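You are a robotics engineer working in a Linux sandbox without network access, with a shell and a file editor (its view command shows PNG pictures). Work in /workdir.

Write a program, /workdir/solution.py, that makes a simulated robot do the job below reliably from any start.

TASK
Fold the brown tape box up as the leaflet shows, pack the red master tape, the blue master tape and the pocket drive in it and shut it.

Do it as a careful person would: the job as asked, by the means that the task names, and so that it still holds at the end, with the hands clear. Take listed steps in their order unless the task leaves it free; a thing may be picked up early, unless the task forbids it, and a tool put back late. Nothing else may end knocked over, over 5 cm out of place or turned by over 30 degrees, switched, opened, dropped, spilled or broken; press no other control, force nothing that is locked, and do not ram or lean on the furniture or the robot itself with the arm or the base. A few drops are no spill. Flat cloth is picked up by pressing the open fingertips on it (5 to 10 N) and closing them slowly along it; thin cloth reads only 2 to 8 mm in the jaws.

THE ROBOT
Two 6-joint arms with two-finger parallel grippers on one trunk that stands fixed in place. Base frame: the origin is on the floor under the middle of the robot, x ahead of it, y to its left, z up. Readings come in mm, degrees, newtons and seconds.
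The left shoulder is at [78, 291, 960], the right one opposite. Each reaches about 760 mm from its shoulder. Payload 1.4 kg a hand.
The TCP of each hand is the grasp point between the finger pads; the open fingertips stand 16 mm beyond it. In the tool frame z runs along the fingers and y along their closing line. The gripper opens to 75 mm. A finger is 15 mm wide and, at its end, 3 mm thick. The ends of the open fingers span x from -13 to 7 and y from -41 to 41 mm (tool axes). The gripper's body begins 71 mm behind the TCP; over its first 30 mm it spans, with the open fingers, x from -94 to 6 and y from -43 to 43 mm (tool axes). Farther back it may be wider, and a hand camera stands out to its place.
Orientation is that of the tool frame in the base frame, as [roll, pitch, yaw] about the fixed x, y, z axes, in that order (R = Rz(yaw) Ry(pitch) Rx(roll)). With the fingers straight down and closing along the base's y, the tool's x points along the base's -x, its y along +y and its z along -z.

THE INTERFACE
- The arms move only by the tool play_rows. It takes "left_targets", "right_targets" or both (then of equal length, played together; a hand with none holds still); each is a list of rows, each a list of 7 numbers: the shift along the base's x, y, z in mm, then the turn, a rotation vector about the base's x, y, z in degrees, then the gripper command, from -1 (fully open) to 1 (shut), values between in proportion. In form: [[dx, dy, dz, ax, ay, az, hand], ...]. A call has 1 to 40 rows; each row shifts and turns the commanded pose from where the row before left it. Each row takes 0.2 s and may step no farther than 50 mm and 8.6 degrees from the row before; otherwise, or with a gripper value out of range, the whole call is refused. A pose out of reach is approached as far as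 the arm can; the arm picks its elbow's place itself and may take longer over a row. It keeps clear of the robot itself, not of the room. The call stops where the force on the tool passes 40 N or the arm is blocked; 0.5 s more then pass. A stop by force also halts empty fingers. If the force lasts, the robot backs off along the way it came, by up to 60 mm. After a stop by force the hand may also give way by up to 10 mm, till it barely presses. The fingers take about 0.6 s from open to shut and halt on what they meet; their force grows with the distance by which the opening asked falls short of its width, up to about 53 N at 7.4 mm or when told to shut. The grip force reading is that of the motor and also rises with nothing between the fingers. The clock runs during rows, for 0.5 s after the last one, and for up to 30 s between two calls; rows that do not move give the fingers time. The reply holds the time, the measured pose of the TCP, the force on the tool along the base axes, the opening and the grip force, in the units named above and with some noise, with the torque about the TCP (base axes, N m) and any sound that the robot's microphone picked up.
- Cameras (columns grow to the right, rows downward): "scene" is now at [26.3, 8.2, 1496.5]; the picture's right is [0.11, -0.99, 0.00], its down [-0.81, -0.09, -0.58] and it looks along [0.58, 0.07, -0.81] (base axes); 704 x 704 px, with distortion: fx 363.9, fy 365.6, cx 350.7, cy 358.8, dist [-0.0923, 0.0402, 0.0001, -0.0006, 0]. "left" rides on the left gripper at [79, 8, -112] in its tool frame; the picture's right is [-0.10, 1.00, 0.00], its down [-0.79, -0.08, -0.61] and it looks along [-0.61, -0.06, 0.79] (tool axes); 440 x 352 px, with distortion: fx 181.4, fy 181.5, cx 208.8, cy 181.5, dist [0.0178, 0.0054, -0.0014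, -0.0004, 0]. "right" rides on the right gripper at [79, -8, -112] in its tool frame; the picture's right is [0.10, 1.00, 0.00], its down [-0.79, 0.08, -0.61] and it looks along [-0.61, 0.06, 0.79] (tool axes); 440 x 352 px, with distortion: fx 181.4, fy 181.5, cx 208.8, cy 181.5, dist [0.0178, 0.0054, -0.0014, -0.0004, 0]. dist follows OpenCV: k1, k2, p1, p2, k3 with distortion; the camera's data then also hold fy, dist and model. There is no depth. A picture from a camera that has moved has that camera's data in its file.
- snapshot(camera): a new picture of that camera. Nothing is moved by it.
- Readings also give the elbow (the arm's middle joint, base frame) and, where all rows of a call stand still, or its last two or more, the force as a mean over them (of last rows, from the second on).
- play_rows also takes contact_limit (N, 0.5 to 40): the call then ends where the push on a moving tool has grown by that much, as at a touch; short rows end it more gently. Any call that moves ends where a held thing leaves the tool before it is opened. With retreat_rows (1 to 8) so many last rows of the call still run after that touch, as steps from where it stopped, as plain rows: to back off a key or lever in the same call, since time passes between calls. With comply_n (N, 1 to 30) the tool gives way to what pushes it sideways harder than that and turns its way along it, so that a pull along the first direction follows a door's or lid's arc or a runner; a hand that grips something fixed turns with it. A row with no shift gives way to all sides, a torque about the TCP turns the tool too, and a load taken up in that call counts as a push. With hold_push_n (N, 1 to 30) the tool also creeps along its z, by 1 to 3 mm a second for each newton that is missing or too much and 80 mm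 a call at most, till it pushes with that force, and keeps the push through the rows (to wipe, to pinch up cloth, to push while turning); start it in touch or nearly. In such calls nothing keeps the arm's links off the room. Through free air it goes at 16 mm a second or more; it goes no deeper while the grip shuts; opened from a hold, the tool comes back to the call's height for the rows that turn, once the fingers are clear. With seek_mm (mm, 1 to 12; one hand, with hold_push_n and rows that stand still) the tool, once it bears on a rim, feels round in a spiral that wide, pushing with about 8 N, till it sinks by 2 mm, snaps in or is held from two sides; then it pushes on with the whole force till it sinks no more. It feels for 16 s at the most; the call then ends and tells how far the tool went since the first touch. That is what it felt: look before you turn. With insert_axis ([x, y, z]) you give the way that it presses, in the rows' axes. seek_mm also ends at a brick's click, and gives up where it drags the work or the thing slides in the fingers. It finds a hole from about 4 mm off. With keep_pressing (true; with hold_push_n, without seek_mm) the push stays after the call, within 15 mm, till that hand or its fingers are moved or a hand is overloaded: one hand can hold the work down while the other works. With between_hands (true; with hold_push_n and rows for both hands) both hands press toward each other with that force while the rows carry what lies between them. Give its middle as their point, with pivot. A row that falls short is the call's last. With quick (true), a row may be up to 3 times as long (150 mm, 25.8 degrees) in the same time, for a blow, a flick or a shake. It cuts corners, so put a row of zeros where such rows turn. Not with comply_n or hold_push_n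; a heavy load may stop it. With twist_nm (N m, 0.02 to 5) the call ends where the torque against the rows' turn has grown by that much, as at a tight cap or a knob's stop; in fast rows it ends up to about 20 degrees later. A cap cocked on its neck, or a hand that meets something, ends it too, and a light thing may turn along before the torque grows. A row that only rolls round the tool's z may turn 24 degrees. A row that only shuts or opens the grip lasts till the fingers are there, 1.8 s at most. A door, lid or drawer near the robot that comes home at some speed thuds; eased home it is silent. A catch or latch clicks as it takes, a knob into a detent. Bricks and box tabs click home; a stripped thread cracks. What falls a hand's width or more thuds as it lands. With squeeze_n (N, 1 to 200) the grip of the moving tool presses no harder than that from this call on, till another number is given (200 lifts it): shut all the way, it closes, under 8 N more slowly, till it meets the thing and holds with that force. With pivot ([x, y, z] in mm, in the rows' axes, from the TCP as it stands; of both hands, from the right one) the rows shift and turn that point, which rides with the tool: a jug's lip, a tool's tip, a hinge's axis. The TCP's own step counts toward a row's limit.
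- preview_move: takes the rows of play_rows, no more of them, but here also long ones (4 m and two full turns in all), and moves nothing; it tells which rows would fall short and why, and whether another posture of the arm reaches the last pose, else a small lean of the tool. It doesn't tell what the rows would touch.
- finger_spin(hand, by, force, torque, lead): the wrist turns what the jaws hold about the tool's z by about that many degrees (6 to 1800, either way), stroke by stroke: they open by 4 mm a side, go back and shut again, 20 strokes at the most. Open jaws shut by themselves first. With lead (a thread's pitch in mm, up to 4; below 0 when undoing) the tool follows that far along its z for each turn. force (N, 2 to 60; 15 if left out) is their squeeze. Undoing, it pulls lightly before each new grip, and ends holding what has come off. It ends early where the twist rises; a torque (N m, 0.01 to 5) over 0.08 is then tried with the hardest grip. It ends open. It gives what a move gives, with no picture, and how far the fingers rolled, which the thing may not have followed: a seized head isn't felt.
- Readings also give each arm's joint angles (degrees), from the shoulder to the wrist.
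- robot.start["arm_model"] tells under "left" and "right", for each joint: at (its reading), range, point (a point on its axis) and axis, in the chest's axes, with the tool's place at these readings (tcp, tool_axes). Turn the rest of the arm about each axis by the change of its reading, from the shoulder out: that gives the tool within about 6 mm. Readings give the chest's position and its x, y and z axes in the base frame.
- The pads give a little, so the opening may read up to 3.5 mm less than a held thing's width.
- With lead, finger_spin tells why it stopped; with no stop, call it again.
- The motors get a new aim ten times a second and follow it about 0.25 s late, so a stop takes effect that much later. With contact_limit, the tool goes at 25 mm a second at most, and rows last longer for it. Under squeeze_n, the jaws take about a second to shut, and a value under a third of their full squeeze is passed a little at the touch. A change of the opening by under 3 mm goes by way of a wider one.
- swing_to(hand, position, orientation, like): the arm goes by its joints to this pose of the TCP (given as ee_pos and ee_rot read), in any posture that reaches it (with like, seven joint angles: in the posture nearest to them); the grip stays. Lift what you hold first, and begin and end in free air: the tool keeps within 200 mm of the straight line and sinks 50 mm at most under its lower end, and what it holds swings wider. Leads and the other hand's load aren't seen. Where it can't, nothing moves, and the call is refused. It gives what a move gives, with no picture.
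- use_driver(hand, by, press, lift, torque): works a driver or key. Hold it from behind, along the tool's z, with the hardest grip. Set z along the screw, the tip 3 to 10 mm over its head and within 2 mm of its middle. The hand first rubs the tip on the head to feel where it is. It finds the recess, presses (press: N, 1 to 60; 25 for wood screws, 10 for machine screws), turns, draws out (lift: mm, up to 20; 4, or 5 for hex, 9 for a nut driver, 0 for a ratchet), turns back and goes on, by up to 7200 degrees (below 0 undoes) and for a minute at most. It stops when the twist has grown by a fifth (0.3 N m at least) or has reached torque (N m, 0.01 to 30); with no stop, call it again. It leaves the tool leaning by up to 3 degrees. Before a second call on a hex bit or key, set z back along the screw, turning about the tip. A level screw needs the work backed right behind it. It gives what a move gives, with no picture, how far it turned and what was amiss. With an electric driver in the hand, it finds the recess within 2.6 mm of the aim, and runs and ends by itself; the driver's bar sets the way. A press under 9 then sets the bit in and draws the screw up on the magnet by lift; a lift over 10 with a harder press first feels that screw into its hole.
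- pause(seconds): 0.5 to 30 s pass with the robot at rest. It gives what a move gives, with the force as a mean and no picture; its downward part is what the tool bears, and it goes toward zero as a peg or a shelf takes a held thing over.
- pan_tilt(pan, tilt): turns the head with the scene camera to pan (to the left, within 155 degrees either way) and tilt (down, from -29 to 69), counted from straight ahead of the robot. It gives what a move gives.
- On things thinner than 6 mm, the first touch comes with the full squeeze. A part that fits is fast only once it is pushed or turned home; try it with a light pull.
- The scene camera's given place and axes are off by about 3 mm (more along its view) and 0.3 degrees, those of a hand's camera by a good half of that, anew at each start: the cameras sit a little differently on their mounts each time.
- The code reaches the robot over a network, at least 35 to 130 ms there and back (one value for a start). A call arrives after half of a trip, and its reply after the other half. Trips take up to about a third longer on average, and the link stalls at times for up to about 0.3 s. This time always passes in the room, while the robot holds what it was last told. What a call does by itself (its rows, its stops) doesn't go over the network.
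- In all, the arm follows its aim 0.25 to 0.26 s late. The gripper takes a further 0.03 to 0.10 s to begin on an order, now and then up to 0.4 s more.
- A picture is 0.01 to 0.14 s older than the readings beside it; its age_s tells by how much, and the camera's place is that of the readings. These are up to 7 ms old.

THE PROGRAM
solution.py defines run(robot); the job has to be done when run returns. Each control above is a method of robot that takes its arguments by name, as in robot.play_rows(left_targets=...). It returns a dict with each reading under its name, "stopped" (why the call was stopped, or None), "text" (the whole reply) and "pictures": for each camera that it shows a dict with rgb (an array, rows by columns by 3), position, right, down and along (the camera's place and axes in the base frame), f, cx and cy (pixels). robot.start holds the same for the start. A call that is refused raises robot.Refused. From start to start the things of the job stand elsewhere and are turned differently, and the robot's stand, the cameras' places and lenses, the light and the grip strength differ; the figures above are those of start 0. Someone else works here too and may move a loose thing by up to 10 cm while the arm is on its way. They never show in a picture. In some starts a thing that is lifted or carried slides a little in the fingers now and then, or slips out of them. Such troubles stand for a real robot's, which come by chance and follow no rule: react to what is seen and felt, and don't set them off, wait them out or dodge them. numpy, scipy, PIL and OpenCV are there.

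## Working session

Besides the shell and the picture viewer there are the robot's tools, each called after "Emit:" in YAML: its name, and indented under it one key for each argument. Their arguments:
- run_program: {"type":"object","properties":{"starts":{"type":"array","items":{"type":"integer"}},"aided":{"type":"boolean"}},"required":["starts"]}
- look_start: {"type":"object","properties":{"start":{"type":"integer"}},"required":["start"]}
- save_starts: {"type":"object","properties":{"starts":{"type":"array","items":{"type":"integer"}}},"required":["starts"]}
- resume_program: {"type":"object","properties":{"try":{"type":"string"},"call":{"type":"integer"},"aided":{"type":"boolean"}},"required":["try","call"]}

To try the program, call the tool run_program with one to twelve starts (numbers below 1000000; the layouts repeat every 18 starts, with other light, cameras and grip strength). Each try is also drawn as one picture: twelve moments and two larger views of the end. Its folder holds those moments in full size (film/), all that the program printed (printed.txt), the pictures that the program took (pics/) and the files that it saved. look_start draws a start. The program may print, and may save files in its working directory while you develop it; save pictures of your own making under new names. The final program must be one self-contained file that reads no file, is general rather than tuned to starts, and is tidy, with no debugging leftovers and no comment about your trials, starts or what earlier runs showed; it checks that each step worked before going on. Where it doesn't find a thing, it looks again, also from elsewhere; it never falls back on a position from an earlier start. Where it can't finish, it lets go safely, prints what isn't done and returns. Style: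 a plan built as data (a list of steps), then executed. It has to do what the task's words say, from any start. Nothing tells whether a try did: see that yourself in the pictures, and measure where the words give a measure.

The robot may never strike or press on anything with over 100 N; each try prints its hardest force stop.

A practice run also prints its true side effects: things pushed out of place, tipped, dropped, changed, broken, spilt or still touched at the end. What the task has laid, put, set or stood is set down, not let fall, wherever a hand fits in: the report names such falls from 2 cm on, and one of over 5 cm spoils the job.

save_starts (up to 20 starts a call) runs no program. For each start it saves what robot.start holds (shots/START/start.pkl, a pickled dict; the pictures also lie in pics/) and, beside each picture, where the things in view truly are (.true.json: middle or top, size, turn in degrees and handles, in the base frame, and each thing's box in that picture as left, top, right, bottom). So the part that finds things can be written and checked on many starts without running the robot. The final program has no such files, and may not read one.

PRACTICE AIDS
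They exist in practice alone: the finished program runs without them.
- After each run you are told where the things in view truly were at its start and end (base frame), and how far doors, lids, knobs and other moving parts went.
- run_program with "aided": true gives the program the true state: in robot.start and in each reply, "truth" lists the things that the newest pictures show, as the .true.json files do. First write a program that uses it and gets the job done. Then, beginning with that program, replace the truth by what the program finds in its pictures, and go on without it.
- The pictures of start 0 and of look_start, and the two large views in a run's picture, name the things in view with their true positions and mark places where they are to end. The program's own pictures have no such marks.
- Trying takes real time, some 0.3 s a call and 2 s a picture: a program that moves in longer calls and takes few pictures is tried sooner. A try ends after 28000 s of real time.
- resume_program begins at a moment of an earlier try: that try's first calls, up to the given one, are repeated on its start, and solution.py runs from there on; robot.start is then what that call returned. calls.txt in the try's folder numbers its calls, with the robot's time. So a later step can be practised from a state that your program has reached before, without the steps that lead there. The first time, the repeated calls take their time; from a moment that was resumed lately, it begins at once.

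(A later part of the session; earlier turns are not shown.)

```bash
cd /workdir; cat src/p7_items.py src/p8_lid.py; cat dev/ed.py dev/mk.sh
```

```text
# ---------------------------------------------------------------- the things to pack

GRIP_HEIGHT = 6.0
SPARE_SPOTS = [vec(x, y) for x in range(300, 470, 20) for y in range(-230, -500, -20)]
DRAGS = [length * vec(cosd(way), sind(way)) for length in (35, 60, 90, 125) for way in range(0, 360, 15)]
PAD_SIDE = -200.0       # behind the mat and to the right of this y the desk bears a raised pad


def grasp_of(job, pose):
    """The grasp from above that the right hand can take of a thing at a pose, if any."""
    x, y, yaw = pose
    grasps = [Goal(vec(x, y, TABLE + GRIP_HEIGHT), rz(wrap(yaw, 180) + spin) @ DOWN, OPEN) for spin in (0, -180, 180)]
    return next((goal for goal in grasps if x > 265 and job.rig.reaches("right", goal, 8)), None)


def crowding(job, name, spot):
    """By how much a thing at a spot would come too near the blank, the other things, the desk's edge and the pad."""
    outside = vec(job.desk_edge + MAT_DEPTH - 8 - spot[0], spot[1] - PAD_SIDE)
    pad = np.linalg.norm(np.maximum(outside, 0)) + 2 * min(outside.max(), 0)
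    lacks = [55 - gap_to_box(job, spot), 2 * (job.desk_edge + 65 - spot[0]), 55 - pad]
    lacks += [112 - np.linalg.norm(spot - pose[:2]) for other, pose in job.items.items() if other != name and other not in job.packed]
    return np.maximum(lacks, 0).sum()


def spare_spot(job, name):
    """A free place on the desk, well within the right hand's reach."""
    return min(SPARE_SPOTS, key=lambda spot: crowding(job, name, spot) + max(0, 80 - gap_to_box(job, spot))
               + 0.08 * np.linalg.norm(spot - job.items[name][:2]))


def gap_to_box(job, spot):
    """How far a spot lies outside the flat blank."""
    x, y, _ = job.box.local(vec(*spot[:2], TABLE))
    return min(np.hypot(max(abs(x) - half, 0), max(front - y, y - 371, 0)) for half, front in ((143, -154), (93, -208)))


def in_the_way(job, name):
    x, y, _ = job.items[name]
    return gap_to_box(job, (x, y)) < 62 or not grasp_of(job, job.items[name]) or (y > -175 and abs(x - job.station("walls")[0]) < 215)


def sight(job, name, goal):
    """Hovers over a thing and looks; says whether it lies where it was taken to be."""
    job.rig.travel(right=goal.but(place=vec(*goal.place[:2], TABLE + 75)))
    view, expected = job.eyes.take("right"), job.items[name]
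    score, job.items[name] = job.eyes.refine(view, name, expected, 32.0)
    check_item(job, view, name, score, job.items[name])  # DEV
    if score < 0.33:
        job.items[name] = expected
        job.find_items()
        job.rig.travel(right=goal.but(place=vec(*goal.place[:2], TABLE + 75)))
        return np.linalg.norm(job.items[name][:2] - expected[:2]) < 8
    return np.linalg.norm(job.items[name][:2] - expected[:2]) < 20


def drag_item(job, name):
    """Presses a fingertip on a thing that is too far or too near to be grasped and draws it some way into reach."""
    def touch():
        spot = vec(*job.items[name][:2], TABLE + THICK)
        return Goal(spot, ry(12) @ DOWN, 0) if spot[0] < 300 else fingertips_on(job.rig, "right", spot, 15)

    def short(shift):
        spot = job.items[name][:2] + shift
        within = grasp_of(job, job.items[name] + np.append(shift - 14 * unit(shift), 0))
        return 0 if within else max(5, np.linalg.norm(spot - shoulder("right")[:2]) - 485, 295 - spot[0])

    def cost(shift):
        crowded = [crowding(job, name, job.items[name][:2] + share * shift) for share in np.linspace(0.2, 1, 5)]
        return 2 * short(shift) + max(crowded) + np.mean(crowded) + 0.1 * np.linalg.norm(shift)
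    if sight(job, name, touch().but(opening=OPEN)):
        shift = vec(*min((shift for shift in DRAGS if short(shift) <= max(0, short(vec(0, 0)) - 45)), key=cost), 0)
        start = touch().but(place=touch().place - 8 * unit(shift))
        job.rig.go("right", start.but(place=start.place + 35 * Z, rows=3))
        say('  drag', name, job.items[name].round(), shift.round())  # DEV
        slide(job.rig, "right", start, shift, 15.0, 0.45)
        job.items[name] = job.items[name] + shift
        job.find_items()
        say('  dragged', name, job.items[name].round())  # DEV


def pick_up(job, name):
    """Grasps a thing and lifts it a little; says whether that was done."""
    rig, grasp = job.rig, grasp_of(job, job.items[name])
    if grasp is None:
        drag_item(job, name)
        return False
    grasp = sight(job, name, grasp) and grasp_of(job, job.items[name])
    if not grasp:
        return False
    rig.aim("right", grasp.but(place=grasp.place + 36 * Z), grasp.but(place=grasp.place + 20 * Z, pace=8.0))
    rig.go("right", grasp.but(pace=8.0), grasp.but(rows=1))
    shut = grasp.but(opening=0)
    rig.go("right", shut, shut.but(rows=4))
    tell(job, 'right', 'grasp')  # DEV
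    if abs(rig.width("right") - ITEMS[name][1] + 1) > 5:
        job.misled[name] += [job.items[name]] * (rig.width("right") < 10)
        rig.go("right", grasp.but(rows=3), grasp.but(place=grasp.place + 40 * Z))
        job.find_items()
        return False
    rig.carrying = name
    rig.go("right", shut.but(place=grasp.place + 24 * Z, pace=10.0))
    return True


def set_down(job, name, goal):
    """Lowers the thing that is held until it rests, and lets go."""
    rig, loose = job.rig, goal.but(opening=ITEMS[name][1] + 7)
    if rig.width("right") < 30:
        raise Trouble("the %s slipped out of the hand" % name)
    rig.go("right", goal.but(place=goal.place + 10 * Z, pace=14.0), goal.but(pace=6.0), goal.but(force=-1.0 * Z, rows=2))
    tell(job, 'right', 'put')  # DEV
    if rig.where("right")[2] > goal.place[2] + 11:
        raise Trouble("the %s came down on something" % name)
    rig.carrying = None
    rig.go("right", loose.but(rows=3), loose.but(place=goal.place + 66 * Z, pace=14.0))


def put_aside(job, name):
    goal = Goal(vec(*spare_spot(job, name), TABLE + GRIP_HEIGHT), DOWN, 0)
    job.rig.travel(30.0 if gap_to_box(job, job.rig.where("right")) > 0 else 74.0, right=goal.but(place=goal.place + 24 * Z))
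    set_down(job, name, goal)
    job.items[name] = vec(*goal.place[:2], 0)
    job.find_items()


def clear_desk(job):
    """Puts the things that lie on the blank, or where it will be worked on, aside."""
    for _ in range(14):
        if job.rig.carrying:
            put_aside(job, job.rig.carrying)
        names = [name for name in ITEMS if in_the_way(job, name)]
        if not names:
            return
        pick_up(job, min(names, key=lambda name: job.items[name][0]))
    raise Trouble("the things could not be put aside")


def pack(job, name, x, y, spin):
    """Lays a thing at its place in the box."""
    rig = job.rig
    if not rig.carrying:
        bring_box(job, job.station("packing"))
        job.find_items()
        if not any(pick_up(job, name) for _ in range(8)):
            raise Trouble("the %s could not be picked up" % name)
    put = lambda y, height: Goal(job.box.at(x, y, height), job.box.axes @ rz(spin) @ DOWN, 0)
    if job.box.local(rig.where("right"))[1] < -150:
        rig.travel(30.0, right=put(-190, 30))
    job.approach("right", lambda: put(y, 74), height=74.0)
    rig.go("right", put(y, 74))
    set_down(job, name, put(y, CARD + GRIP_HEIGHT))
    job.packed.append(name)
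    job.eyes.moved(spread=2.0)
    view = job.eyes.take("right")  # DEV
    check_item(job, view, name, *job.eyes.refine(view, name, put(y, 0).place, 24.0))  # DEV
    say('  packed', name, [np.r_[(rz(-REC.truth['']['yaw']) @ (vec(*t['centre']) - REC.truth['']['centre'])), wrap(t['yaw'] - REC.truth['']['yaw'], 180)].round() for t in REC.items] if REC.truth else '')  # DEV


# ---------------------------------------------------------------- the lid

LID_SHUT = {"back wall": 90, "lid": 90, "flap": 90}
LID_SPRUNG = [{"back wall": wall, "lid": lid, "flap": 66} for wall, lid in ((88, 76), (86, 58), (68, 52), (50, 46), (50, 12), (12, 0))]
LOW_HINGE, TOP_HINGE = (96, 1.5), (96, 52.5)


def on_lid(box, hinge, lever, angle, lean, force=0.0, **timing):
    """The shut left fingertips on the outside of the lid, which points along an angle from a hinge."""
    along, normal = vec(0, cosd(angle), sind(angle)), vec(0, -sind(angle), cosd(angle))
    return Goal(box.at(*(vec(-10, *hinge) + lever * along - 4 * normal)), box.axes @ rx(-lean) @ DOWN, 0, TIP,
                [(TIP, force * box.axes @ normal)], **{"pace": 20.0, **timing})


def shoehorn(box, lean, force=3.0, back=0.0, opening=40.0, **timing):
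    """The right hand's inner finger laid over the front wall, as a ramp for the flap; back draws it out along its length."""
    pad = fingertip(1, opening) - 8 * Z
    axes = box.axes @ rx(lean) @ DOWN
    return Goal(box.at(0, -89.5, 54) - back * axes[:, 2], axes, opening, pad, [(pad, force * box.axes @ vec(0, -0.35, -0.94))], **timing)


def shut_lid(job):
    """Swings the lid over, leads the flap in behind the front wall and presses the lid home."""
    rig, eyes = job.rig, job.eyes
    if eyes.angle("lid") < 83:
        bring_box(job, job.station("packing"), lambda: eyes.angle("lid") > 30 and np.abs(eyes.pose - job.station("packing")).max() < 40)
        if eyes.angle("back wall") + eyes.angle("lid") < 120:
            raise_lid(job)
        else:
            reach_lid(job)
        tuck_lid(job)
        job.overview()
        keep(job, eyes.take('scene'), tag='lid')  # DEV
    if eyes.angle("lid") < 83 or eyes.angle("back wall") < 82:
        raise Trouble("the lid does not stay shut")


def raise_lid(job):
    """The right hand holds the front wall while the left one gets behind the lid and pushes it up."""
    rig, eyes = job.rig, job.eyes
    clamp = lambda height, opening: Goal(job.box.at(0, -94, height), job.box.axes @ DOWN, opening, pace=16.0)
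    job.approach("right", lambda: clamp(75, 30))
    rig.go("right", clamp(75, 30), clamp(32, 30), clamp(32, 0).but(rows=3), clamp(32, 0).but(force=-6 * Z, rows=3), squeeze=16)
    tell(job, 'right', 'clamp')  # DEV
    wall, slope = eyes.angle("back wall"), eyes.angle("back wall") + eyes.angle("lid")
    if slope < 25:
        lift_lid(job)
        box = job.box
        way = [on_lid(box, LOW_HINGE, *stage) for stage in ((290, 32, 30), (285, 7, 60), (205, 8, 60))]
    else:
        start = max(8, min(wall, slope) - 25)
        job.approach("left", lambda: on_lid(job.box, LOW_HINGE, 290, start, 50), height=300.0)
        job.expect(LID_SHUT, *LID_SPRUNG)
        box = job.box
        way = [on_lid(box, LOW_HINGE, 200, start, 55)]
    rig.go("left", *way)
    tell(job, 'left', 'under')  # DEV
    rig.go("left", *[on_lid(box, LOW_HINGE, 205, angle, lean, 1) for angle, lean in ((20, 60), (35, 60), (50, 55), (65, 50), (80, 45), (92, 40))
                     if angle > slope - 40], on_lid(box, TOP_HINGE, 155, 105, 35, 1.5), on_lid(box, TOP_HINGE, 152, 118, 30, 1.5))
    tell(job, 'left', '118')  # DEV
    rig.go("right", clamp(32, 30).but(rows=3), shoehorn(box, 10, 0, -8).but(place=box.at(0, -85, 54), pace=10.0), shoehorn(box, 30, 1, pace=14.0), squeeze=200)


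def lift_lid(job):
    """Lifts the flat lid by its flap, so that it stays a little off the desk."""
    flap = job.eyes.angle("flap")

    def by_flap(angle, opening, out=16.0):
        place = vec(-20, *LOW_HINGE) + rx(angle) @ vec(0, 235 + out * cosd(flap), out * sind(flap))
        return Goal(job.box.at(*place), job.box.axes @ rx(angle + flap - 90) @ DOWN, opening, pace=20.0)
    job.approach("left", lambda: by_flap(0, 44, 70))
    job.expect(LID_SHUT, *LID_SPRUNG)
    job.rig.go("left", by_flap(0, 44, 70), by_flap(0, 44), by_flap(0, 0).but(rows=3), *[by_flap(angle, 0) for angle in (10, 20, 30, 42, 55)],
               by_flap(55, 0).but(rows=12))
    tell(job, 'left', 'flap up')  # DEV
    job.rig.go("left", *[by_flap(angle, 0) for angle in (42, 30, 20)], by_flap(20, 40).but(rows=2), by_flap(20, 40, 65))
    tell(job, 'left', 'flap off')  # DEV


def reach_lid(job):
    """Brings both hands to a lid that has sprung back and stands over the box."""
    rig, slope = job.rig, job.eyes.angle("back wall") + job.eyes.angle("lid")
    job.approach("right", lambda: shoehorn(job.box, 55, 0, 45), height=100.0)
    rig.travel(260.0, left=on_lid(job.box, TOP_HINGE, 152, slope - 22, 25))
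    job.expect(LID_SHUT, *LID_SPRUNG)
    rig.go("right", shoehorn(job.box, 55, 0, 45).but(place=shoehorn(job.box, 55, 0, 45).place + 5 * Z), shoehorn(job.box, 55, 0).but(place=job.box.at(0, -87, 58)))


def tuck_lid(job):
    rig, box = job.rig, job.box
    lid = lambda angle, force, **timing: on_lid(box, TOP_HINGE, 152, angle, 25, force, **timing)
    rig.go("right", shoehorn(box, 55, pace=14.0), shoehorn(box, 55, rows=2))
    tell(job, 'right', 'horn')  # DEV
    slope = atan2d(*(box.local(rig.where("left")) - (0, *TOP_HINGE))[:0:-1])
    rig.go("left", *[lid(angle, 2.0, pace=14.0) for angle in np.linspace(min(slope, 150), 160, 5)[1:]], lid(160, 2.0, rows=2))
    tell(job, 'left', '160')  # DEV
    keep(job, job.eyes.take('right'), tag='lid')  # DEV
    rig.move(right=[shoehorn(box, 40, 5, pace=10.0), shoehorn(box, 24, 5, pace=10.0), shoehorn(box, 24, 5, rows=2)], left=[lid(160, 4.0, rows=2)])
    tell(job, 'right', 'swept')  # DEV
    keep(job, job.eyes.take('right'), tag='lid')  # DEV
    follow(job, "left", [lid(angle, force, pace=6.0) for angle, force in ((165, 5), (170, 7), (174, 9))], 0.3, sideways=0.0, near=6.0)
    tell(job, 'right', 'tucked')  # DEV
    keep(job, job.eyes.take('right'), tag='lid')  # DEV
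    rig.go("right", shoehorn(box, 34, 2, pace=8.0), shoehorn(box, 40, 0, 14, pace=6.0), shoehorn(box, 45, 0, 60))
    tell(job, 'right', 'out')  # DEV
    rig.go("left", lid(178, 9, pace=6.0), lid(180, 14, rows=4), lid(180, 14, rows=10))
    tell(job, 'left', 'press')  # DEV
    lift_off(rig, "left", 60)
    tell(job, 'left', 'off')  # DEV
    keep(job, job.eyes.take('right'), tag='lid')  # DEV
def sub(f,a,b,n=1):
    s=open(f).read(); assert a in s,(f,a); open(f,'w').write(s.replace(a,b,n))
def between(f,a,b,new):
    s=open(f).read(); i=s.index(a); j=s.index(b,i) if b else len(s); open(f,'w').write(s[:i]+new+s[j:])
S='/workdir/src/';C=S+'p1_core.py';R=S+'p2_rig.py';B=S+'p3_box.py';Ey=S+'p4_eyes.py';J=S+'p5_job.py';F=S+'p6_fold.py';I=S+'p7_items.py';L=S+'p8_lid.py';P=S+'p9_plan.py';D=S+'zz_dev.py'
#!/bin/bash
# mk.sh 'python overrides'
cd /workdir/src; cat p[0-9]*.py zz_dev.py > ../solution.py; echo "$1" >> ../solution.py; python3 -m py_compile ../solution.py
```

```bash
cd /workdir; ls runs | tail -8; for s in 63 71 66; do echo "== $s"; awk '/===== roll/,/===== fold up the far wing/' runs/053_start$s/log.txt | cut -c1-170 | head -60; done
```

```text
052_start68
052_start71
053_start18
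053_start20
053_start63
053_start66
053_start68
053_start71
== 63
#346 ===== roll and lock the front wall t=660 
#353 lifted l want [-64 -96  58] is [-63 -94  57] F [ 0 -1 -1] w2 box(398,123,21)12/9 nFE=90 
#354 under r want [ -10 -188   12] is [ -10 -189   10] F [-1 -1  0] w0 box(386,129,22)16/10 nFE=86 
#358 look l    0.48 0.64 s11 n207 d[  2.1 -10.7  -0.4] 
#360 square l want [-35  45   1] is [-37  49   2] F [-2  0 26] w54 box(386,133,0)16/0 IW=3 FW=7 WT=3 nS=91 
#362 f[0. 0.] r want [ -10 -100   73] is [ -9 -99  71] F [ 0 -2  3] w62 FW=79 fFE=88 nFE=89 
#363 f[0. 0.] r want [-10 -91  74] is [-11 -84  68] F [-2 -5  1] w62 FW=91 WT=8 fFE=91 nFE=91 
#364 f[-0.  1.] r want [-10 -83  70] is [-11 -86  60] F [-3 -5  6] w60 WT=3 
#365 f[0. 2.] r want [-10 -83  70] is [-12 -86  60] F [-2 -6  5] w60  
#366 f[0. 3.] r want [-10 -83  70] is [-11 -86  61] F [ 1 -5  4] w60  
#367 f[1. 4.] r want [-10 -76  65] is [-11 -86  61] F [-2 -6  5] w55  
#368 f[2. 4.] r want [-10 -68  59] is [-10 -86  56] F [-1 -8  4] w53 nFE=93 
#369 f[3. 5.] r want [-10 -68  59] is [-10 -85  57] F [-3 -9  4] w54  
#370 f[4. 5.] r want [-10 -68  59] is [-10 -84  56] F [-2 -9  4] w53 fFE=96 nFE=100 
#371 f[6. 5.] r want [-10 -61  51] is [-10 -83  56] F [ -2 -12   4] w52 WT=6 fFE=102 nFE=112 
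#372 f[7. 4.] r want [-10 -61  51] is [-10 -82  57] F [  0 -12   6] w52 nFE=114 
#373 f[8. 3.] r want [-10 -61  51] is [-10 -82  56] F [ -5 -16   8] w51  
#374 f[0. 0.] r want [-10 -99  38] is [  -9 -131   38] F [ 0 -9  9] w44 box(386,134,0)16/0 IW=8 WT=9 fFE=99 nFE=110 
#375 f[ 0. -0.] r want [-10 -99  24] is [  -9 -127   25] F [ 2 -7  9] w34 WT=13 fS=84 
#376 f[ 0. -1.] r want [-10 -99  14] is [  -9 -122   22] F [-1 -8  9] w28 nFE=112 
#377 f[ 0. -2.] r want [-10 -99  14] is [  -9 -122   22] F [ 0 -9 10] w28  
#378 f[ 0. -4.] r want [-10 -99  14] is [  -9 -123   21] F [ 1 -8 11] w28  
#379 f[ 0. -5.] r want [-10 -99  10] is [  -8 -118   16] F [ 2 -6 10] w19 WT=15 
#380 f[ 0. -7.] r want [-10 -99  10] is [  -8 -119   14] F [-1 -9 10] w19  
#381 shut r want [-10 -99  10] is [  -6 -106   10] F [ 2 -3  1] w0 IW=13 WT=19 nFE=110 
#385 shut r want [-10 -99  10] is [  -9 -103   11] F [ 0 -4  0] w0 IW=7 WT=27 fFE=92 nFE=91 
#389 shut r want [-10 -99  10] is [  -9 -104    8] F [-1 -5  0] w0 WT=28 
#393 shut r want [-10 -99  10] is [  -9 -104    8] F [-1 -5  0] w0  
#398 off r want [-10 -94  80] is [ -11 -103   75] F [-2 -2 -2] w27 IW=2 FW=83 WT=20 fFE=88 nFE=89 
#403 TROUBLE the inner wall did not lock box(376,168,0)16/0 nS=84
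#411 look l    0.79 0.70 s2 n191 d[-1.5  0.5 -0.4] WT:8/18
#416 look s  overview  0.31 0.27 s3 n461 d[-2.7 -0.1  0.2] 
#416   moved box(401,128,1)12/0 
#421 square l want [-35  45   1] is [-37  48   3] F [-4  0 23] w53 box(401,128,0)12/0 FW=51 WT=18 fS=85 fFE=86 nS=92 
#424 look r    0.68 0.47 s1 n215 d[-3.   2.7 -0.1] 
#427 f[0. 0.] r want [-10 -94  73] is [-11 -92  73] F [-2 -1  3] w62 IW=4 FW=90 WT=27 fFE=91 
#428 f[0. 0.] r want [-10 -91  74] is [-12 -84  70] F [-2 -7  3] w61 IW=8 WT=41 fFE=95 nFE=98 
#429 f[-0.  0.] r want [-10 -83  70] is [-11 -82  64] F [ 0 -3  6] w60 WT=58 nFE=99 
#430 f[-0.  1.] r want [-10 -76  65] is [-11 -81  59] F [-2 -2  8] w56 WT=72 fFE=98 
#431 f[0. 1.] r want [-10 -68  59] is [-10 -79  57] F [-1 -3  6] w54 WT=80 fS=88 nFE=96 
#432 f[1. 1.] r want [-10 -61  51] is [-11 -76  55] F [-1 -4  6] w51 WT=85 
#433 f[2. 1.] r want [-10 -61  51] is [-11 -75  54] F [ 1 -4  9] w51 IW=10 fS=89 
#434 f[ 3. -0.] r want [-10 -61  51] is [-10 -61  50] F [-1 -2  6] w52 WT=90 fFE=96 
#435 f[0. 0.] r want [-10 -99  38] is [  -9 -101   28] F [ 0 -1  4] w44 IW=22 WT=98 fS=91 fFE=93 nFE=93 
#436 f[0. 1.] r want [-10 -99  38] is [  -9 -101   29] F [ 3 -1  5] w44  
#437 f[0. 2.] r want [-10 -99  38] is [  -9 -102   28] F [ 1 -1  4] w44  
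#438   (the held thing left the tool;)
#439   (the held thing left the tool;)
#440 f[0. 3.] r want [-10 -99  24] is [ -10 -101   26] F [ 0 -3  6] w35 IW=36 fFE=91 nFE=91 
#441   (the held thing left the tool;)
#442 f[0. 3.] r want [-10 -99  14] is [  -9 -101   23] F [ 3 -3  7] w26 box(402,128,0)12/0 IW=53 
#443 f[0. 1.] r want [-10 -99  14] is [  -9 -101   15] F [ 1 -3  5] w28 IW=57 
#444 f[0. 1.] r want [-10 -99  10] is [  -9 -100   15] F [-4 -6  3] w23 IW=68 WT=92 
#445 shut r want [-10 -99  10] is [  -8 -100   17] F [ 3 -1  3] w8 box(402,129,0)12/0 IW=110 WT=70 fS=89 
#449 shut r want [-10 -99  10] is [  -8 -100   15] F [-3 -5  2] w9 IW=100 WT=80 ['heard: click, click']
#451 off r want [-10 -94  80] is [-10 -95  78] F [3 1 0] w26  
#458 look s  overview  0.33 0.29 s0 n465 d[-1.   0.3  0.5] 
#458 ===== fold up the far wing t=838 
== 71
#332 ===== roll and lock the front wall t=677 
#340   moved box(409,123,0)0/0 
#347 lifted l want [-64 -96  58] is [-67 -95  57] F [-3  2 -1] w2 box(410,119,17)0/4 nS=76 nFE=89 FW=0 
#348 under r want [ -10 -188   12] is [ -11 -191    8] F [ 1 -1  0] w0 box(407,123,15)2/6 nS=74 
#354 square l want [-35  45   1] is [-42  50   0] F [ 1  1 23] w50 box(408,126,0)2/0 nS=91 nFE=86 IW=2 WT=3 FW=5 
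#356 f[0. 0.] r want [ -10 -100   73] is [  -9 -102   68] F [ 0 -2  1] w62 box(410,128,0)3/0 nFE=89 FW=83 fFE=89 
#357 f[0. 0.] r want [-10 -91  74] is [-10 -92  66] F [-3 -7  2] w62 nFE=92 WT=6 FW=91 fFE=92 
#358 f[0. 1.] r want [-10 -91  74] is [-10 -91  67] F [ 1 -7  1] w62 nFE=95 fFE=93 
#359 f[1. 2.] r want [-10 -83  70] is [-10 -92  61] F [-1 -7  5] w60 box(410,129,0)3/0 nFE=98 fFE=95 
#360 f[1. 3.] r want [-10 -83  70] is [-10 -91  62] F [ 2 -6  5] w60  
#361 f[2. 4.] r want [-10 -83  70] is [-10 -91  62] F [ 2 -8  3] w59  
#362 f[3. 5.] r want [-10 -76  65] is [-10 -91  62] F [-1 -8  5] w55 nFE=102 fFE=97 
#363 f[4. 5.] r want [-10 -76  65] is [ -9 -90  62] F [ 0 -9  6] w55 nFE=105 
#364 f[5. 5.] r want [-10 -76  65] is [-10 -89  62] F [ 3 -9  7] w55 nFE=109 fFE=100 
#365 f[6. 5.] r want [-10 -68  59] is [-10 -87  63] F [  0 -11   5] w53 box(410,130,0)3/0 nFE=114 WT=8 fFE=102 
#366 f[8. 5.] r want [-10 -68  59] is [ -9 -86  63] F [ -1 -13   7] w52 box(410,130,0)4/0 nFE=117 
#367 f[8. 4.] r want [-10 -68  59] is [-10 -85  62] F [  2 -12  10] w52 box(410,131,0)4/0  
#368 f[8. 3.] r want [-10 -61  51] is [ -9 -84  63] F [ -1 -12  10] w51 box(410,132,0)4/0  
#369 f[8. 1.] r want [-10 -61  51] is [ -9 -84  62] F [  1 -13  13] w51  
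#370 f[ 8. -1.] r want [-10 -61  51] is [ -9 -84  62] F [  1 -12  15] w51  
#371 f[0. 0.] r want [-10 -99  38] is [  -9 -135   39] F [ 0 -8 10] w43 box(410,133,0)4/0 nFE=110 IW=8 WT=9 fFE=99 
#372 f[ 0. -1.] r want [-10 -99  24] is [  -9 -130   27] F [ -3 -11  11] w34 WT=14 fS=83 
#373 f[ 0. -1.] r want [-10 -99  14] is [  -9 -125   25] F [ 1 -7 10] w27 nFE=112 
#374 f[ 0. -3.] r want [-10 -99  14] is [  -9 -125   24] F [ 2 -8 13] w27  
#375 f[ 0. -5.] r want [-10 -99  14] is [  -9 -128   19] F [-1 -9 12] w27 WT=16 
#376 f[ 0. -6.] r want [-10 -99  10] is [  -8 -122   16] F [-1 -9 11] w19  
#377 f[ 0. -8.] r want [-10 -99  10] is [  -9 -122   15] F [-3 -9 13] w19  
#378 f[ 0. -8.] r want [-10 -99  10] is [  -9 -122   15] F [ 0 -8 13] w19  
#379 shut r want [-10 -99  10] is [  -6 -107    9] F [ 1 -3  0] w0 nFE=109 IW=13 WT=24 
#383 shut r want [-10 -99  10] is [  -8 -107    9] F [-1 -4  1] w0 nFE=93 IW=8 WT=28 fFE=92 
#387 shut r want [-10 -99  10] is [  -8 -107   10] F [ 0 -4  0] w0 box(410,134,0)4/0  
#391 shut r want [-10 -99  10] is [  -8 -106   10] F [-1 -5  0] w0 IW=6 
#396 off r want [-10 -94  80] is [  -8 -105   77] F [-3 -4  0] w26 box(410,135,0)4/0 nFE=89 IW=2 WT=21 FW=82 fFE=88 
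#401 TROUBLE the inner wall did not lock box(408,168,1)3/0 nS=80
#409 look l    0.65 0.68 s2 n189 d[3.  4.2 0.5] WT:9/18
#414   moved box(415,125,1)0/0 
#417 look l    0.55 0.74 s2 n187 d[ 4.   3.5 -0. ] 
#419 square l want [-35  45   1] is [-40  48   1] F [ 1 -1 22] w53 box(415,125,0)0/0 nS=90 nFE=88 WT=18 FW=51 fFE=86 fS=85 
#425 f[0. 0.] r want [-10 -93  73] is [ -9 -95  66] F [-2 -2  2] w62 nFE=90 WT=21 FW=88 fFE=89 
#426 f[0. 1.] r want [-10 -93  73] is [-10 -95  67] F [-2 -3  0] w62  
#427 f[0. 3.] r want [-10 -93  73] is [ -9 -94  67] F [-3 -2  0] w62  
#428 f[0. 0.] r want [-10 -91  74] is [-10 -89  66] F [-2 -7  2] w62 nFE=92 WT=28 FW=91 fFE=92 
#429 f[0. 1.] r want [-10 -83  70] is [-10 -89  64] F [-2 -6  8] w60 nFE=95 WT=33 fFE=93 
#430 f[1. 1.] r want [-10 -76  65] is [ -9 -90  63] F [-2 -6 10] w56 nFE=97 
#431 f[2. 1.] r want [-10 -76  65] is [ -9 -89  63] F [-1 -7 10] w56 nFE=98 fFE=95 
#432 f[3. 1.] r want [-10 -76  65] is [ -9 -89  63] F [ 0 -8  9] w56 nFE=101 fFE=97 
#433 f[4. 1.] r want [-10 -68  59] is [-10 -86  63] F [  0 -10  12] w53 box(415,126,0)0/0 nFE=111 WT=40 fFE=102 
#434 f[5. 0.] r want [-10 -68  59] is [-10 -84  62] F [ -2 -11  11] w53 nFE=112 WT=48 
#435 f[ 7. -1.] r want [-10 -68  59] is [-11 -82  61] F [  1 -10  11] w53 WT=59 
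#436 f[ 8. -1.] r want [-10 -61  51] is [-10 -80  60] F [ -1 -14  13] w51 nFE=116 WT=69 
#437 f[ 8. -3.] r want [-10 -61  51] is [-10 -80  59] F [  2 -12  16] w51  
#438 f[ 8. -5.] r want [-10 -61  51] is [-10 -79  59] F [  2 -13  17] w51 fFE=103 
#439 f[0. 0.] r want [-10 -99  38] is [ -10 -127   55] F [-1 -8 14] w43 nFE=112 WT=71 
#440 f[ 0. -3.] r want [-10 -99  38] is [ -10 -127   55] F [ 1 -5 18] w43  
#441 f[ 0. -6.] r want [-10 -99  38] is [  -9 -127   55] F [ 1 -7 21] w43 box(415,127,0)0/0 WT=73 
#442 f[ 0. -8.] r want [-10 -99  24] is [  -9 -118   54] F [-1 -8 25] w34 nFE=109 WT=75 
#443 f[ 0. -8.] r want [-10 -99  24] is [  -9 -118   54] F [-1 -8 26] w34  
#444 f[ 0. -8.] r want [-10 -99  24] is [  -9 -118   53] F [-1 -8 26] w34 nFE=106 WT=77 
#445 f[ 0. -8.] r want [-10 -99  14] is [  -9 -111   55] F [-2 -7 25] w27 nFE=104 WT=79 fS=87 
#446 f[ 0. -8.] r want [-10 -99  14] is [  -9 -111   54] F [-1 -7 26] w27  
== 66
#196 ===== roll and lock the front wall t=402 
#204   moved box(400,122,1)6/0 
#211 lifted l want [-64 -95  58] is [-64 -94  56] F [-3  2  0] w2 box(398,119,20)6/9 nFE=90 FW=0 
#212 under r want [ -10 -188   12] is [  -9 -190   10] F [ 1  0 -2] w0 box(390,125,21)9/10 nFE=87 
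#218 square l want [-35  45   1] is [-41  50  -1] F [-3 -1 25] w56 box(389,128,0)10/0 FW=6 WT=3 IW=2 nS=92 
#220 f[0. 0.] r want [ -10 -100   73] is [ -10 -102   63] F [-1 -2  1] w62 nFE=90 FW=89 fFE=89 
#221 f[0. 2.] r want [ -10 -100   73] is [ -11 -102   64] F [-2 -1 -1] w62  
#222 f[0. 4.] r want [ -10 -100   73] is [ -10 -100   66] F [-1 -3 -1] w62 FW=90 
#223 f[0. 0.] r want [-10 -91  74] is [-11 -97  65] F [ -2 -10   4] w62 nFE=104 WT=8 fFE=97 
#224 f[1. 1.] r want [-10 -91  74] is [-10 -96  66] F [ 2 -8  1] w62 nFE=109 fFE=99 
#225 f[1. 2.] r want [-10 -91  74] is [-11 -95  66] F [ -4 -11   2] w62 box(389,129,0)10/0  
#226 f[2. 3.] r want [-10 -83  70] is [-10 -96  64] F [-1 -8  5] w59 nFE=111 
#227 f[3. 4.] r want [-10 -83  70] is [-11 -95  65] F [ -2 -11   6] w59  
#228 f[4. 4.] r want [-10 -83  70] is [-10 -94  65] F [  0 -11   4] w59 nFE=112 
#229 f[5. 5.] r want [-10 -76  65] is [-10 -94  63] F [ -1 -10   6] w55 fFE=100 
#230 f[7. 5.] r want [-10 -76  65] is [-10 -93  64] F [  1 -11   7] w55 box(389,130,0)10/0 nFE=115 
#231 f[8. 5.] r want [-10 -76  65] is [ -9 -92  65] F [  1 -12   8] w55 nFE=117 WT=10 
#232 f[8. 5.] r want [-10 -68  59] is [-10 -91  63] F [ -2 -14   7] w53  
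#233 f[8. 4.] r want [-10 -68  59] is [ -9 -91  63] F [  1 -12   8] w53 box(389,131,0)10/0  
#234 f[8. 3.] r want [-10 -68  59] is [-10 -91  63] F [  0 -13   8] w53  
#235 f[8. 2.] r want [-10 -61  51] is [-10 -90  62] F [ -1 -15  10] w51 nFE=118 
#236 f[8. 0.] r want [-10 -61  51] is [ -9 -90  62] F [  3 -14  14] w50  
#237 f[ 8. -2.] r want [-10 -61  51] is [-10 -89  61] F [  3 -14  16] w51  
#238 f[0. 0.] r want [-10 -99  38] is [ -10 -140   50] F [ 1 -9 12] w44 nFE=114 IW=8 
#239 f[ 0. -2.] r want [-10 -99  38] is [  -9 -142   41] F [ 2 -8 12] w44 IW=9 fFE=98 
#240 f[ 0. -3.] r want [-10 -99  24] is [ -10 -138   27] F [ 2 -8 12] w34 WT=15 fS=82 
#241 f[ 0. -4.] r want [-10 -99  14] is [  -8 -132   24] F [ -1 -10  13] w27 box(389,132,0)10/0  
#242 f[ 0. -6.] r want [-10 -99  14] is [  -9 -133   23] F [ -3 -11  15] w27 WT=17 
#243 f[ 0. -8.] r want [-10 -99  14] is [  -8 -135   20] F [ 1 -8 15] w27 IW=7 
#244 f[ 0. -8.] r want [-10 -99  10] is [  -7 -130   15] F [  0 -10  12] w19 WT=19 
#245 f[ 0. -8.] r want [-10 -99  10] is [  -7 -130   15] F [  0 -10  13] w19  
#246 f[ 0. -8.] r want [-10 -99  10] is [  -7 -130   15] F [-1 -9 12] w19  
#247 shut r want [-10 -99  10] is [  -5 -115   10] F [ 4 -5  0] w0 nFE=112 WT=24 IW=12 
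#251 shut r want [-10 -99  10] is [  -5 -113   11] F [-1 -7  0] w0 box(390,133,0)10/0 nFE=103 WT=29 IW=7 fFE=95 
#255 shut r want [-10 -99  10] is [  -5 -113   11] F [ 0 -6  1] w0 box(390,133,0)11/0  
#259 shut r want [-10 -99  10] is [  -2 -112   10] F [-1 -7  2] w0 box(391,135,0)11/0  
#264 off r want [-10 -94  80] is [  -6 -104   80] F [ 0 -1  0] w26 box(391,136,0)11/0 nFE=90 FW=87 WT=19 IW=1 fFE=89 
#269 TROUBLE the inner wall did not lock box(382,176,0)10/0 nS=85
#277 look l    0.89 0.82 s1 n184 d[-2.3  3.6 -0.3] WT:9/19
#282   moved box(401,127,1)6/0 
#287 square l want [-35  45   1] is [-41  48   1] F [-2  1 23] w55 box(400,126,0)6/0 FW=51 nS=92 fFE=86 fS=84 
#293 f[0. 0.] r want [-10 -93  73] is [-10 -95  69] F [-1 -1  2] w62 FW=90 WT=23 fFE=92 
#294 f[0. 0.] r want [-10 -91  74] is [-11 -90  68] F [-1 -7  3] w61 box(400,127,0)6/0 nFE=98 WT=33 IW=4 fFE=94 
#295 f[0. 1.] r want [-10 -83  70] is [-11 -90  66] F [-1 -7  8] w60 nFE=103 WT=36 fFE=97 
#296 f[1. 1.] r want [-10 -76  65] is [-10 -91  64] F [-3 -7 10] w56 nFE=105 
#297 f[2. 1.] r want [-10 -76  65] is [-10 -90  64] F [ 1 -7 11] w56 WT=38 
#298 f[3. 0.] r want [-10 -76  65] is [-11 -89  63] F [ 0 -7 10] w56 nFE=108 WT=42 fFE=98 
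#299 f[4. 0.] r want [-10 -68  59] is [-11 -86  61] F [ -4 -11  11] w53 nFE=110 WT=56 IW=6 
#300 f[ 6. -0.] r want [-10 -68  59] is [-11 -85  60] F [ -3 -10  11] w53 WT=57 
#301 f[ 7. -1.] r want [-10 -68  59] is [-11 -83  61] F [  1 -11  13] w53 nFE=112 WT=62 fFE=100 
#302 f[ 8. -2.] r want [-10 -61  51] is [-10 -83  60] F [ -2 -14  13] w51  
#303 f[ 8. -3.] r want [-10 -61  51] is [-10 -82  59] F [ -1 -12  15] w51 WT=64 
#304 f[ 8. -5.] r want [-10 -61  51] is [-10 -82  58] F [ -1 -13  17] w51  
#305 f[0. 0.] r want [-10 -99  38] is [ -11 -129   56] F [ 0 -8 14] w43 nFE=109 WT=68 
#306 f[ 0. -3.] r want [-10 -99  38] is [ -10 -130   55] F [ 1 -7 18] w43  
#307 f[ 0. -6.] r want [-10 -99  38] is [ -10 -129   54] F [ 2 -7 20] w44 WT=70 
#308 f[ 0. -8.] r want [-10 -99  24] is [ -10 -121   53] F [-1 -8 25] w35 nFE=105 WT=73 fS=86 
#309 f[ 0. -8.] r want [-10 -99  24] is [ -10 -121   53] F [-1 -7 25] w35 nFE=103 WT=75 
#310 f[ 0. -8.] r want [-10 -99  24] is [ -10 -121   52] F [ 0 -7 24] w35 WT=77 
#311 f[ 0. -8.] r want [-10 -99  14] is [  -9 -114   51] F [-2 -7 24] w28 nFE=101 WT=92 IW=3 fFE=102 fS=91 
```

```bash
cd /workdir; awk '/===== fold up the far wing/,/END/' runs/053_start18/log.txt | grep -v "look l\|look s" | cut -c1-150 | head -70; for s in 63 71; do echo == $s; awk '/===== fold up the far wing/,/===== pack the red/' runs/053_start$s/log.txt | grep -v "look l\|look s" | cut -c1-150; done
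```

```text
#504 ===== fold up the far wing t=943 box(405,130,0)0/0 
#513   lift from 0 tilt 53: w 64>11 (0, 0, 0) box(405,129,1)0/0 
#523   lift from 0 tilt 53: w 63>12 (0, 0, 0) box(405,127,1)0/0 
#533   (the arm was blocked (hand on)
#533   lift from 0 tilt 53: w 62>12 (1, 0, 0) box(406,127,1)0/0 
#544   (the arm was blocked (hand on)
#544   lift from 1 tilt 53: w 62>13 (0, 0, 0) box(407,127,1)0/0 
#555   (the arm was blocked (hand on)
#555   lift from 1 tilt 53: w 63>12 (0, 0, 0) box(407,126,1)0/0 
#566   (the arm was blocked (hand on)
#566   lift from 1 tilt 53: w 61>13 (0, 0, 0) box(409,126,1)-1/0 
#577   (the arm was blocked (hand on)
#577   lift from 2 tilt 53: w 63>12 (-1, 0, 0) box(409,125,1)0/0 
#588   lift from 1 tilt 53: w 63>12 (-1, 0, 0) box(408,125,1)0/0 fW=4
#598   (the arm was blocked (hand on)
#598   lift from 7 tilt 53: w 63>14 (0, 0, 0) box(407,124,1)0/0 fW=13
#609   (the arm was blocked (hand on)
#609   lift from 13 tilt 53: w 60>14 (1, 0, 0) box(402,120,1)3/0 
#625   (the arm was blocked (hand on)
#625   lift from 13 tilt 53: w 62>15 (1, 0, 0) box(396,117,1)5/0 
#641   (the arm was blocked (hand on)
#641   lift from 13 tilt 53: w 65>15 (1, 0, 0) box(390,113,1)8/0 fW=15
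#657   lift from 14 tilt 53: w 62>13 (-1, 0, 0) box(382,109,1)11/0 
#672   lift from 15 tilt 53: w 64>14 (2, 0, 0) box(374,103,1)14/0 
#687   lift from 16 tilt 53: w 64>14 (2, 0, 0) box(366,97,1)16/0 
#702   lift from 16 tilt 53: w 63>14 (0, 0, 0) box(356,89,1)19/0 fW=17
#717   lift from 16 tilt 31: w 62>16 (0, 0, 0) box(347,82,1)22/0 
#722 look r  far wing 23 0.69 0.52 s9 n249 d[-1.5  1.8 -0.2] fW:23/17
#727   moved box(390,21,1)9/0 
#736   lift from 17 tilt 53: w 63>14 (1, 0, 0) box(378,16,1)11/0 
#751   lift from 16 tilt 53: w 63>15 (-1, 0, 0) box(366,9,1)14/0 
#766   lift from 17 tilt 53: w 62>14 (0, 0, 0) box(350,2,1)16/0 fW=20
#782   lift from 18 tilt 53: w 68>38 (1, 0, 0) box(335,-6,0)18/0 fW=59
#798   lift from 29 tilt 53: w 61>14 (1, 0, 0) box(330,-8,3)19/5 fW=128
#808   over from 73 tilt 35 w 20/19 (-3, 0, 0) [2. 0. 1.] box(256,246,-647)-79/90 
#812 TROUBLE the box is not to be seen by the scene camera 
#817 TROUBLE the box is not to be seen by the scene camera 
#822 TROUBLE the box is not to be seen by the scene camera 
#824 END 
== 63
#458 ===== fold up the far wing t=838 
#467   lift from 0 tilt 53: w 64>12 (-1, 0, 0) box(404,130,1)11/0 fW=6
#477   lift from 11 tilt 53: w 65>13 (-1, 0, 0) box(403,129,1)11/0 fW=11
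#487   (the arm was blocked (hand on)
#487   lift from 11 tilt 53: w 65>14 (0, 0, 0) box(399,125,1)13/0 fW=17
#499   (the arm was blocked; the comm)
#499   lift from 15 tilt 53: w 64>38 (0, 0, 0) box(393,120,1)15/0 fW=33
#516   lift from 31 tilt 53: w 59>14 (1, 0, 0) box(389,114,1)17/0 fW=128
#526   over from 72 tilt 35 w 18/19 (0, 0, 0) [-2. -1. 21.] box(390,115,1)17/0 fW=157
#532 ===== fold up the near wing t=974 fW=90
#541   moved box(445,8,1)12/0 
#550   lift from 0 tilt 43: w 64>12 (-1, 0, 0) box(444,7,1)13/0 nW=15
#561   lift from 14 tilt 43: w 65>38 (1, 0, 0) box(447,2,1)9/0 nW=66
#577   lift from 39 tilt 39: w 60>16 (1, 0, 0) box(445,2,1)9/0 nW=127
#587   over from 74 tilt 35 w 19/19 (0, 0, 0) [-4. -0. 19.] box(446,2,1)9/0 nW=157
#593 ===== fold up the flap t=1081 nW=90
#602   lift from 0 tilt 53: w 62>25 (3, 0, 0) box(445,7,1)9/0 fl=15
#613   lift from 15 tilt 53: w 67>37 (2, 0, 0) box(448,-8,1)9/0 nBE=92 fl=75
#629   lift from 41 tilt 53: w 62>31 (3, 0, 0) box(448,-6,1)9/0 fl=123
#635 ===== pack the red tape t=1153 fl=69
== 71
#526 ===== fold up the far wing t=986 
#535   lift from 0 tilt 53: w 65>11 (-1, 0, 0) box(416,131,1)0/0 
#545   lift from 0 tilt 53: w 64>11 (0, 0, 0) box(416,130,1)0/0 fW=3
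#555   lift from 2 tilt 53: w 62>15 (-2, 0, 0) box(415,129,1)0/0 fW=14
#566   lift from 13 tilt 53: w 63>38 (0, 0, 0) box(398,126,1)2/0 fW=60
#581   (the arm was blocked (hand on)
#582   (the held thing left the tool;)
#583   lift from 29 tilt 53: w 60>14 (0, 0, 0) box(377,126,1)1/0 fW=126
#599   (the arm was blocked (hand on)
#599   over from 71 tilt 35 w 20/19 (-1, 0, 0) [1. 0. 2.] box(376,125,1)3/0 fW=122
#606 ===== fold up the near wing t=1129 box(374,124,1)4/0 fW=88
#615   moved box(509,2,0)12/0 
#631   lift from 1 tilt 33: w 63>13 (1, 0, 2) box(509,1,1)12/0 nW=17
#642   lift from 13 tilt 33: w 64>38 (2, 0, 0) box(515,-1,1)9/0 nW=52
#658   lift from 27 tilt 31: w 65>35 (2, 0, 0) box(521,-3,1)8/0 nW=65
#674   lift from 32 tilt 29: w 59>22 (3, 0, 0) box(521,-2,1)7/0 nW=110
#690   over from 67 tilt 27 w 22/22 (0, 1, 2) [-5. -0. 19.] box(522,-3,1)7/0 nW=157
#696 ===== fold up the flap t=1278 nW=90
#705   lift from 0 tilt 53: w 62>24 (3, 0, 0) box(522,-2,1)7/0 fl=17
#716   lift from 14 tilt 53: w 67>37 (0, 0, 0) box(523,-15,1)6/0 fl=78
#727   lift from 41 tilt 53: w 61>31 (1, 0, 0) box(528,-17,1)6/0 nBE=92 fl=123
#733 ===== pack the red tape t=1348 fl=69
```

```bash
cd /workdir; cat dev/lifts.py; cat dev/calls.py; cat dev/full.py | head -60
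```

```text
import sys;sys.path.insert(0,'/workdir/dev')
from full import *
import re
def one(r,s,only=None,lim=25):
    L=pickle.load(open('/workdir/runs/%03d_start%d/log.pkl'%(r,s),'rb'));V=[d for d in views(r,s) if 'found' in d];ref=getref(r,s)
    crease=None
    for line in open('/workdir/runs/%03d_start%d/log.txt'%(r,s)):
        m=re.match(r'#(\d+) ===== fold up the (\w+ ?\w*) t',line)
        if m: crease=m[2].strip()
        m=re.match(r'#(\d+)   lift from (\d+) tilt (\d+): w (\d+)>(\d+)(.*)',line)
        if not m or int(m[2])>lim or (only and only not in crease): continue
        n=int(m[1]);d=[d for d in V if d['n']<n][-1];nxt=[d for d in V if d['n']>n][:1]
        fr=on_table(truepose(d)).child(*PINCHES[crease][0]);out=[]
        for k in range(d['n']+2,d['n']+5):
            o=L[k][2];q=np.array(o['left_joint angles'])[[0,1,3,4,5,6]];t,Rr=true_pose('left',q,ref[ARM['left']]);w=o['left_grip_width']
            tips=sorted([fr.local(t+Rr@fingertip(sd,w)) for sd in(1,-1)],key=lambda p:p[0])
            out.append('i%3.0f,%4.1f o%3.0f,%4.1f F%3d%3d%3d'%(tips[0][0],tips[0][2],tips[1][0],tips[1][2],*(fr.axes.T@o['left_contact_force']).round()))
        print(n,crease[0]+crease[-4],'%2.0f>%2.0f'%(d['truth'][crease],nxt[0]['truth'][crease] if nxt else -1),' | '.join(out),'w',m[4],'y%.0f'%tips[0][1])
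for a in sys.argv[2:]: print(a);one(int(sys.argv[1]),int(a))
import sys;sys.path.insert(0,'/workdir/dev')
from full import *
def calls(r,s,want):
    L=pickle.load(open('/workdir/runs/%03d_start%d/log.pkl'%(r,s),'rb'));jq=lambda o,h:np.array(o[h+'_joint angles'])[[0,1,3,4,5,6]]
    V=[d for d in views(r,s) if 'found' in d]
    P={h:list(forward(h,jq(L[0][2],h))[:2]) for h in HANDS}
    for n,(name,k,o) in enumerate(L):
        if name=='play_rows':
            import re
            m=re.search(r'row (\d+)',str(o.get('stopped')));upto=int(m[1]) if m else 99
            for h in HANDS:
                rows=k.get(h+'_targets') or []
                for row in rows[:upto]: P[h]=[P[h][0]+row[:3],turn(row[3:6])@P[h][1]]
                if rows and (n in want or (not want and o.get('stopped'))):
                    d=[d for d in V if d['n']<=n][-1];q=jq(o,h);t,Rr=true_pose(h,q,d['state'][ARM[h]]);b=on_table(d['state'][:3]);qo=inverse(h,*P[h])[0]
                    print(s,'#%d'%n,h[0],'%d/%d'%(min(upto,len(rows)),len(rows)),str(o.get('stopped'))[30:52],'tip',b.local(t+Rr@TIP).round().astype(int),'q',q.round().astype(int),'ord-q',(qo-q).round().astype(int),'lag',(P[h][0]-forward(h,q)[0]).round().astype(int),'F',np.round(o[h+'_contact_force']).astype(int),'w%.0f'%o[h+'_grip_width'])
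            if o.get('stopped'):
                for h in HANDS: P[h]=list(forward(h,jq(o,h))[:2])
        if name=='swing_to':
            h=k['hand'];P[h]=[np.array(k['position']),Rotation.from_euler('xyz',k['orientation'],degrees=True).as_matrix()]
if __name__=='__main__':
    for a in sys.argv[2:]:
        s,*w=a.split(':');calls(int(sys.argv[1]),int(s),[n for x in w for p in [list(map(int,x.split('-')))] for n in range(p[0],p[-1]+1)])
import pickle,glob,sys,types
for f in sorted(glob.glob('/workdir/src/p[0-9]*.py')): exec(compile(open(f).read(),f,'exec'))
np.set_printoptions(suppress=True,precision=1,linewidth=220)
def views(r,s): return sum([pickle.load(open(f,'rb')) for f in sorted(glob.glob('/workdir/runs/%03d_start%d/views*.pkl'%(r,s)))],[])
def mkjob(state=None,edge=250):
    st=pickle.load(open('/workdir/shots/0/start.pkl','rb'));j=Job(types.SimpleNamespace(start=st));j.desk_edge=edge
    if state is not None: j.eyes.state[:]=state
    return j
def say(*a): pass
class FakeRig(Rig):
    def __init__(s): s.errors={}
    def laden(s,h): return False
def mkview(d):
    rig=FakeRig();rig.reading={**{h+'_joint angles':np.insert(d['joints'][h],2,0) for h in HANDS},**{h+'_grip_width':d['openings'][h] for h in HANDS}}
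    v=View(d['cam'],d['pic'],rig);v.laden=d['laden'];return v
def truepose(d): c,y=d['truth'][''];return vec(*c[:2],y)
def flatish(d): return d['truth'][''][0][2]<754
def trueangles(d): return np.array([d['truth'].get(n,0) for n in CREASES],float)
def reference(V,rounds=2):
    E=Eyes(FakeRig());vs=[(d,mkview(d)) for d in V if 'found' in d and flatish(d)];P0=E.covariance.copy()
    for r in range(rounds):
        E.covariance=P0*(1 if r==0 else .3);ok=0
        for d,v in vs:
            if r==0 and not ok: E.state[17:]=vs[4][0]['state'][17:]
            for i,(a,s) in enumerate(zip(truepose(d),(.6,.6,.35))): E.expect(i,a,s)
            for n,a in zip(CREASES,trueangles(d)): E.folded(n,a,.7)
            ok+=E.fit(v)
    return E,ok,len(vs)
def relerr(d,ref,hand,state=None):
    state=d['state'] if state is None else state;q=d['joints'][hand]
    f=lambda s,p:(lambda t,R:on_table(p).local(t+R@TIP))(*true_pose(hand,q,s[ARM[hand]]))
    return f(state,state[:3])-f(ref,truepose(d))
def sheet(ims,n=4,f='/workdir/pics/a.png'):
    ims=list(ims)+[ims[0]*0]*(-len(ims)%n);cv2.imwrite(f,np.vstack([np.hstack(ims[i:i+n]) for i in range(0,len(ims),n)])[:,:,::-1])
def show(v,k=1.4,g=.7): return cv2.resize(((v.rgb/255.)**g*255).astype('uint8'),None,fx=k,fy=k,interpolation=cv2.INTER_CUBIC)
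def crop(v,im,k): 
    if v.camera!='scene': return im[::-1,::-1].copy()
    h,w=round(352*k),round(440*k);return im[int(230*k):int(230*k)+h,int(60*k):int(60*k)+w].copy()
def draw(E,v,k=1.2,angles=None):
    im=show(v,k);o=E.outline(v,angles)
    for u,s,i in zip(o.at,o.support(),o.inner): cv2.circle(im,tuple(((u+.5)*k-.5).round().astype(int)),1,((0,255,0),(0,120,255))[int(i)] if s>.5 else (255,0,0),-1)
    return crop(v,im,k)
def attruth(d,ref):
    E=Eyes(FakeRig());E.state[:]=ref;E.state[:3]=truepose(d);E.state[ANGLES]=trueangles(d);return E
def getref(r,s):
    import os;f='/workdir/runs/%03d_start%d/ref.pkl'%(r,s)
    if not os.path.exists(f): pickle.dump(reference([d for d in views(r,s) if 'found' in d][:70])[0].state,open(f,'wb'))
    return pickle.load(open(f,'rb'))
```

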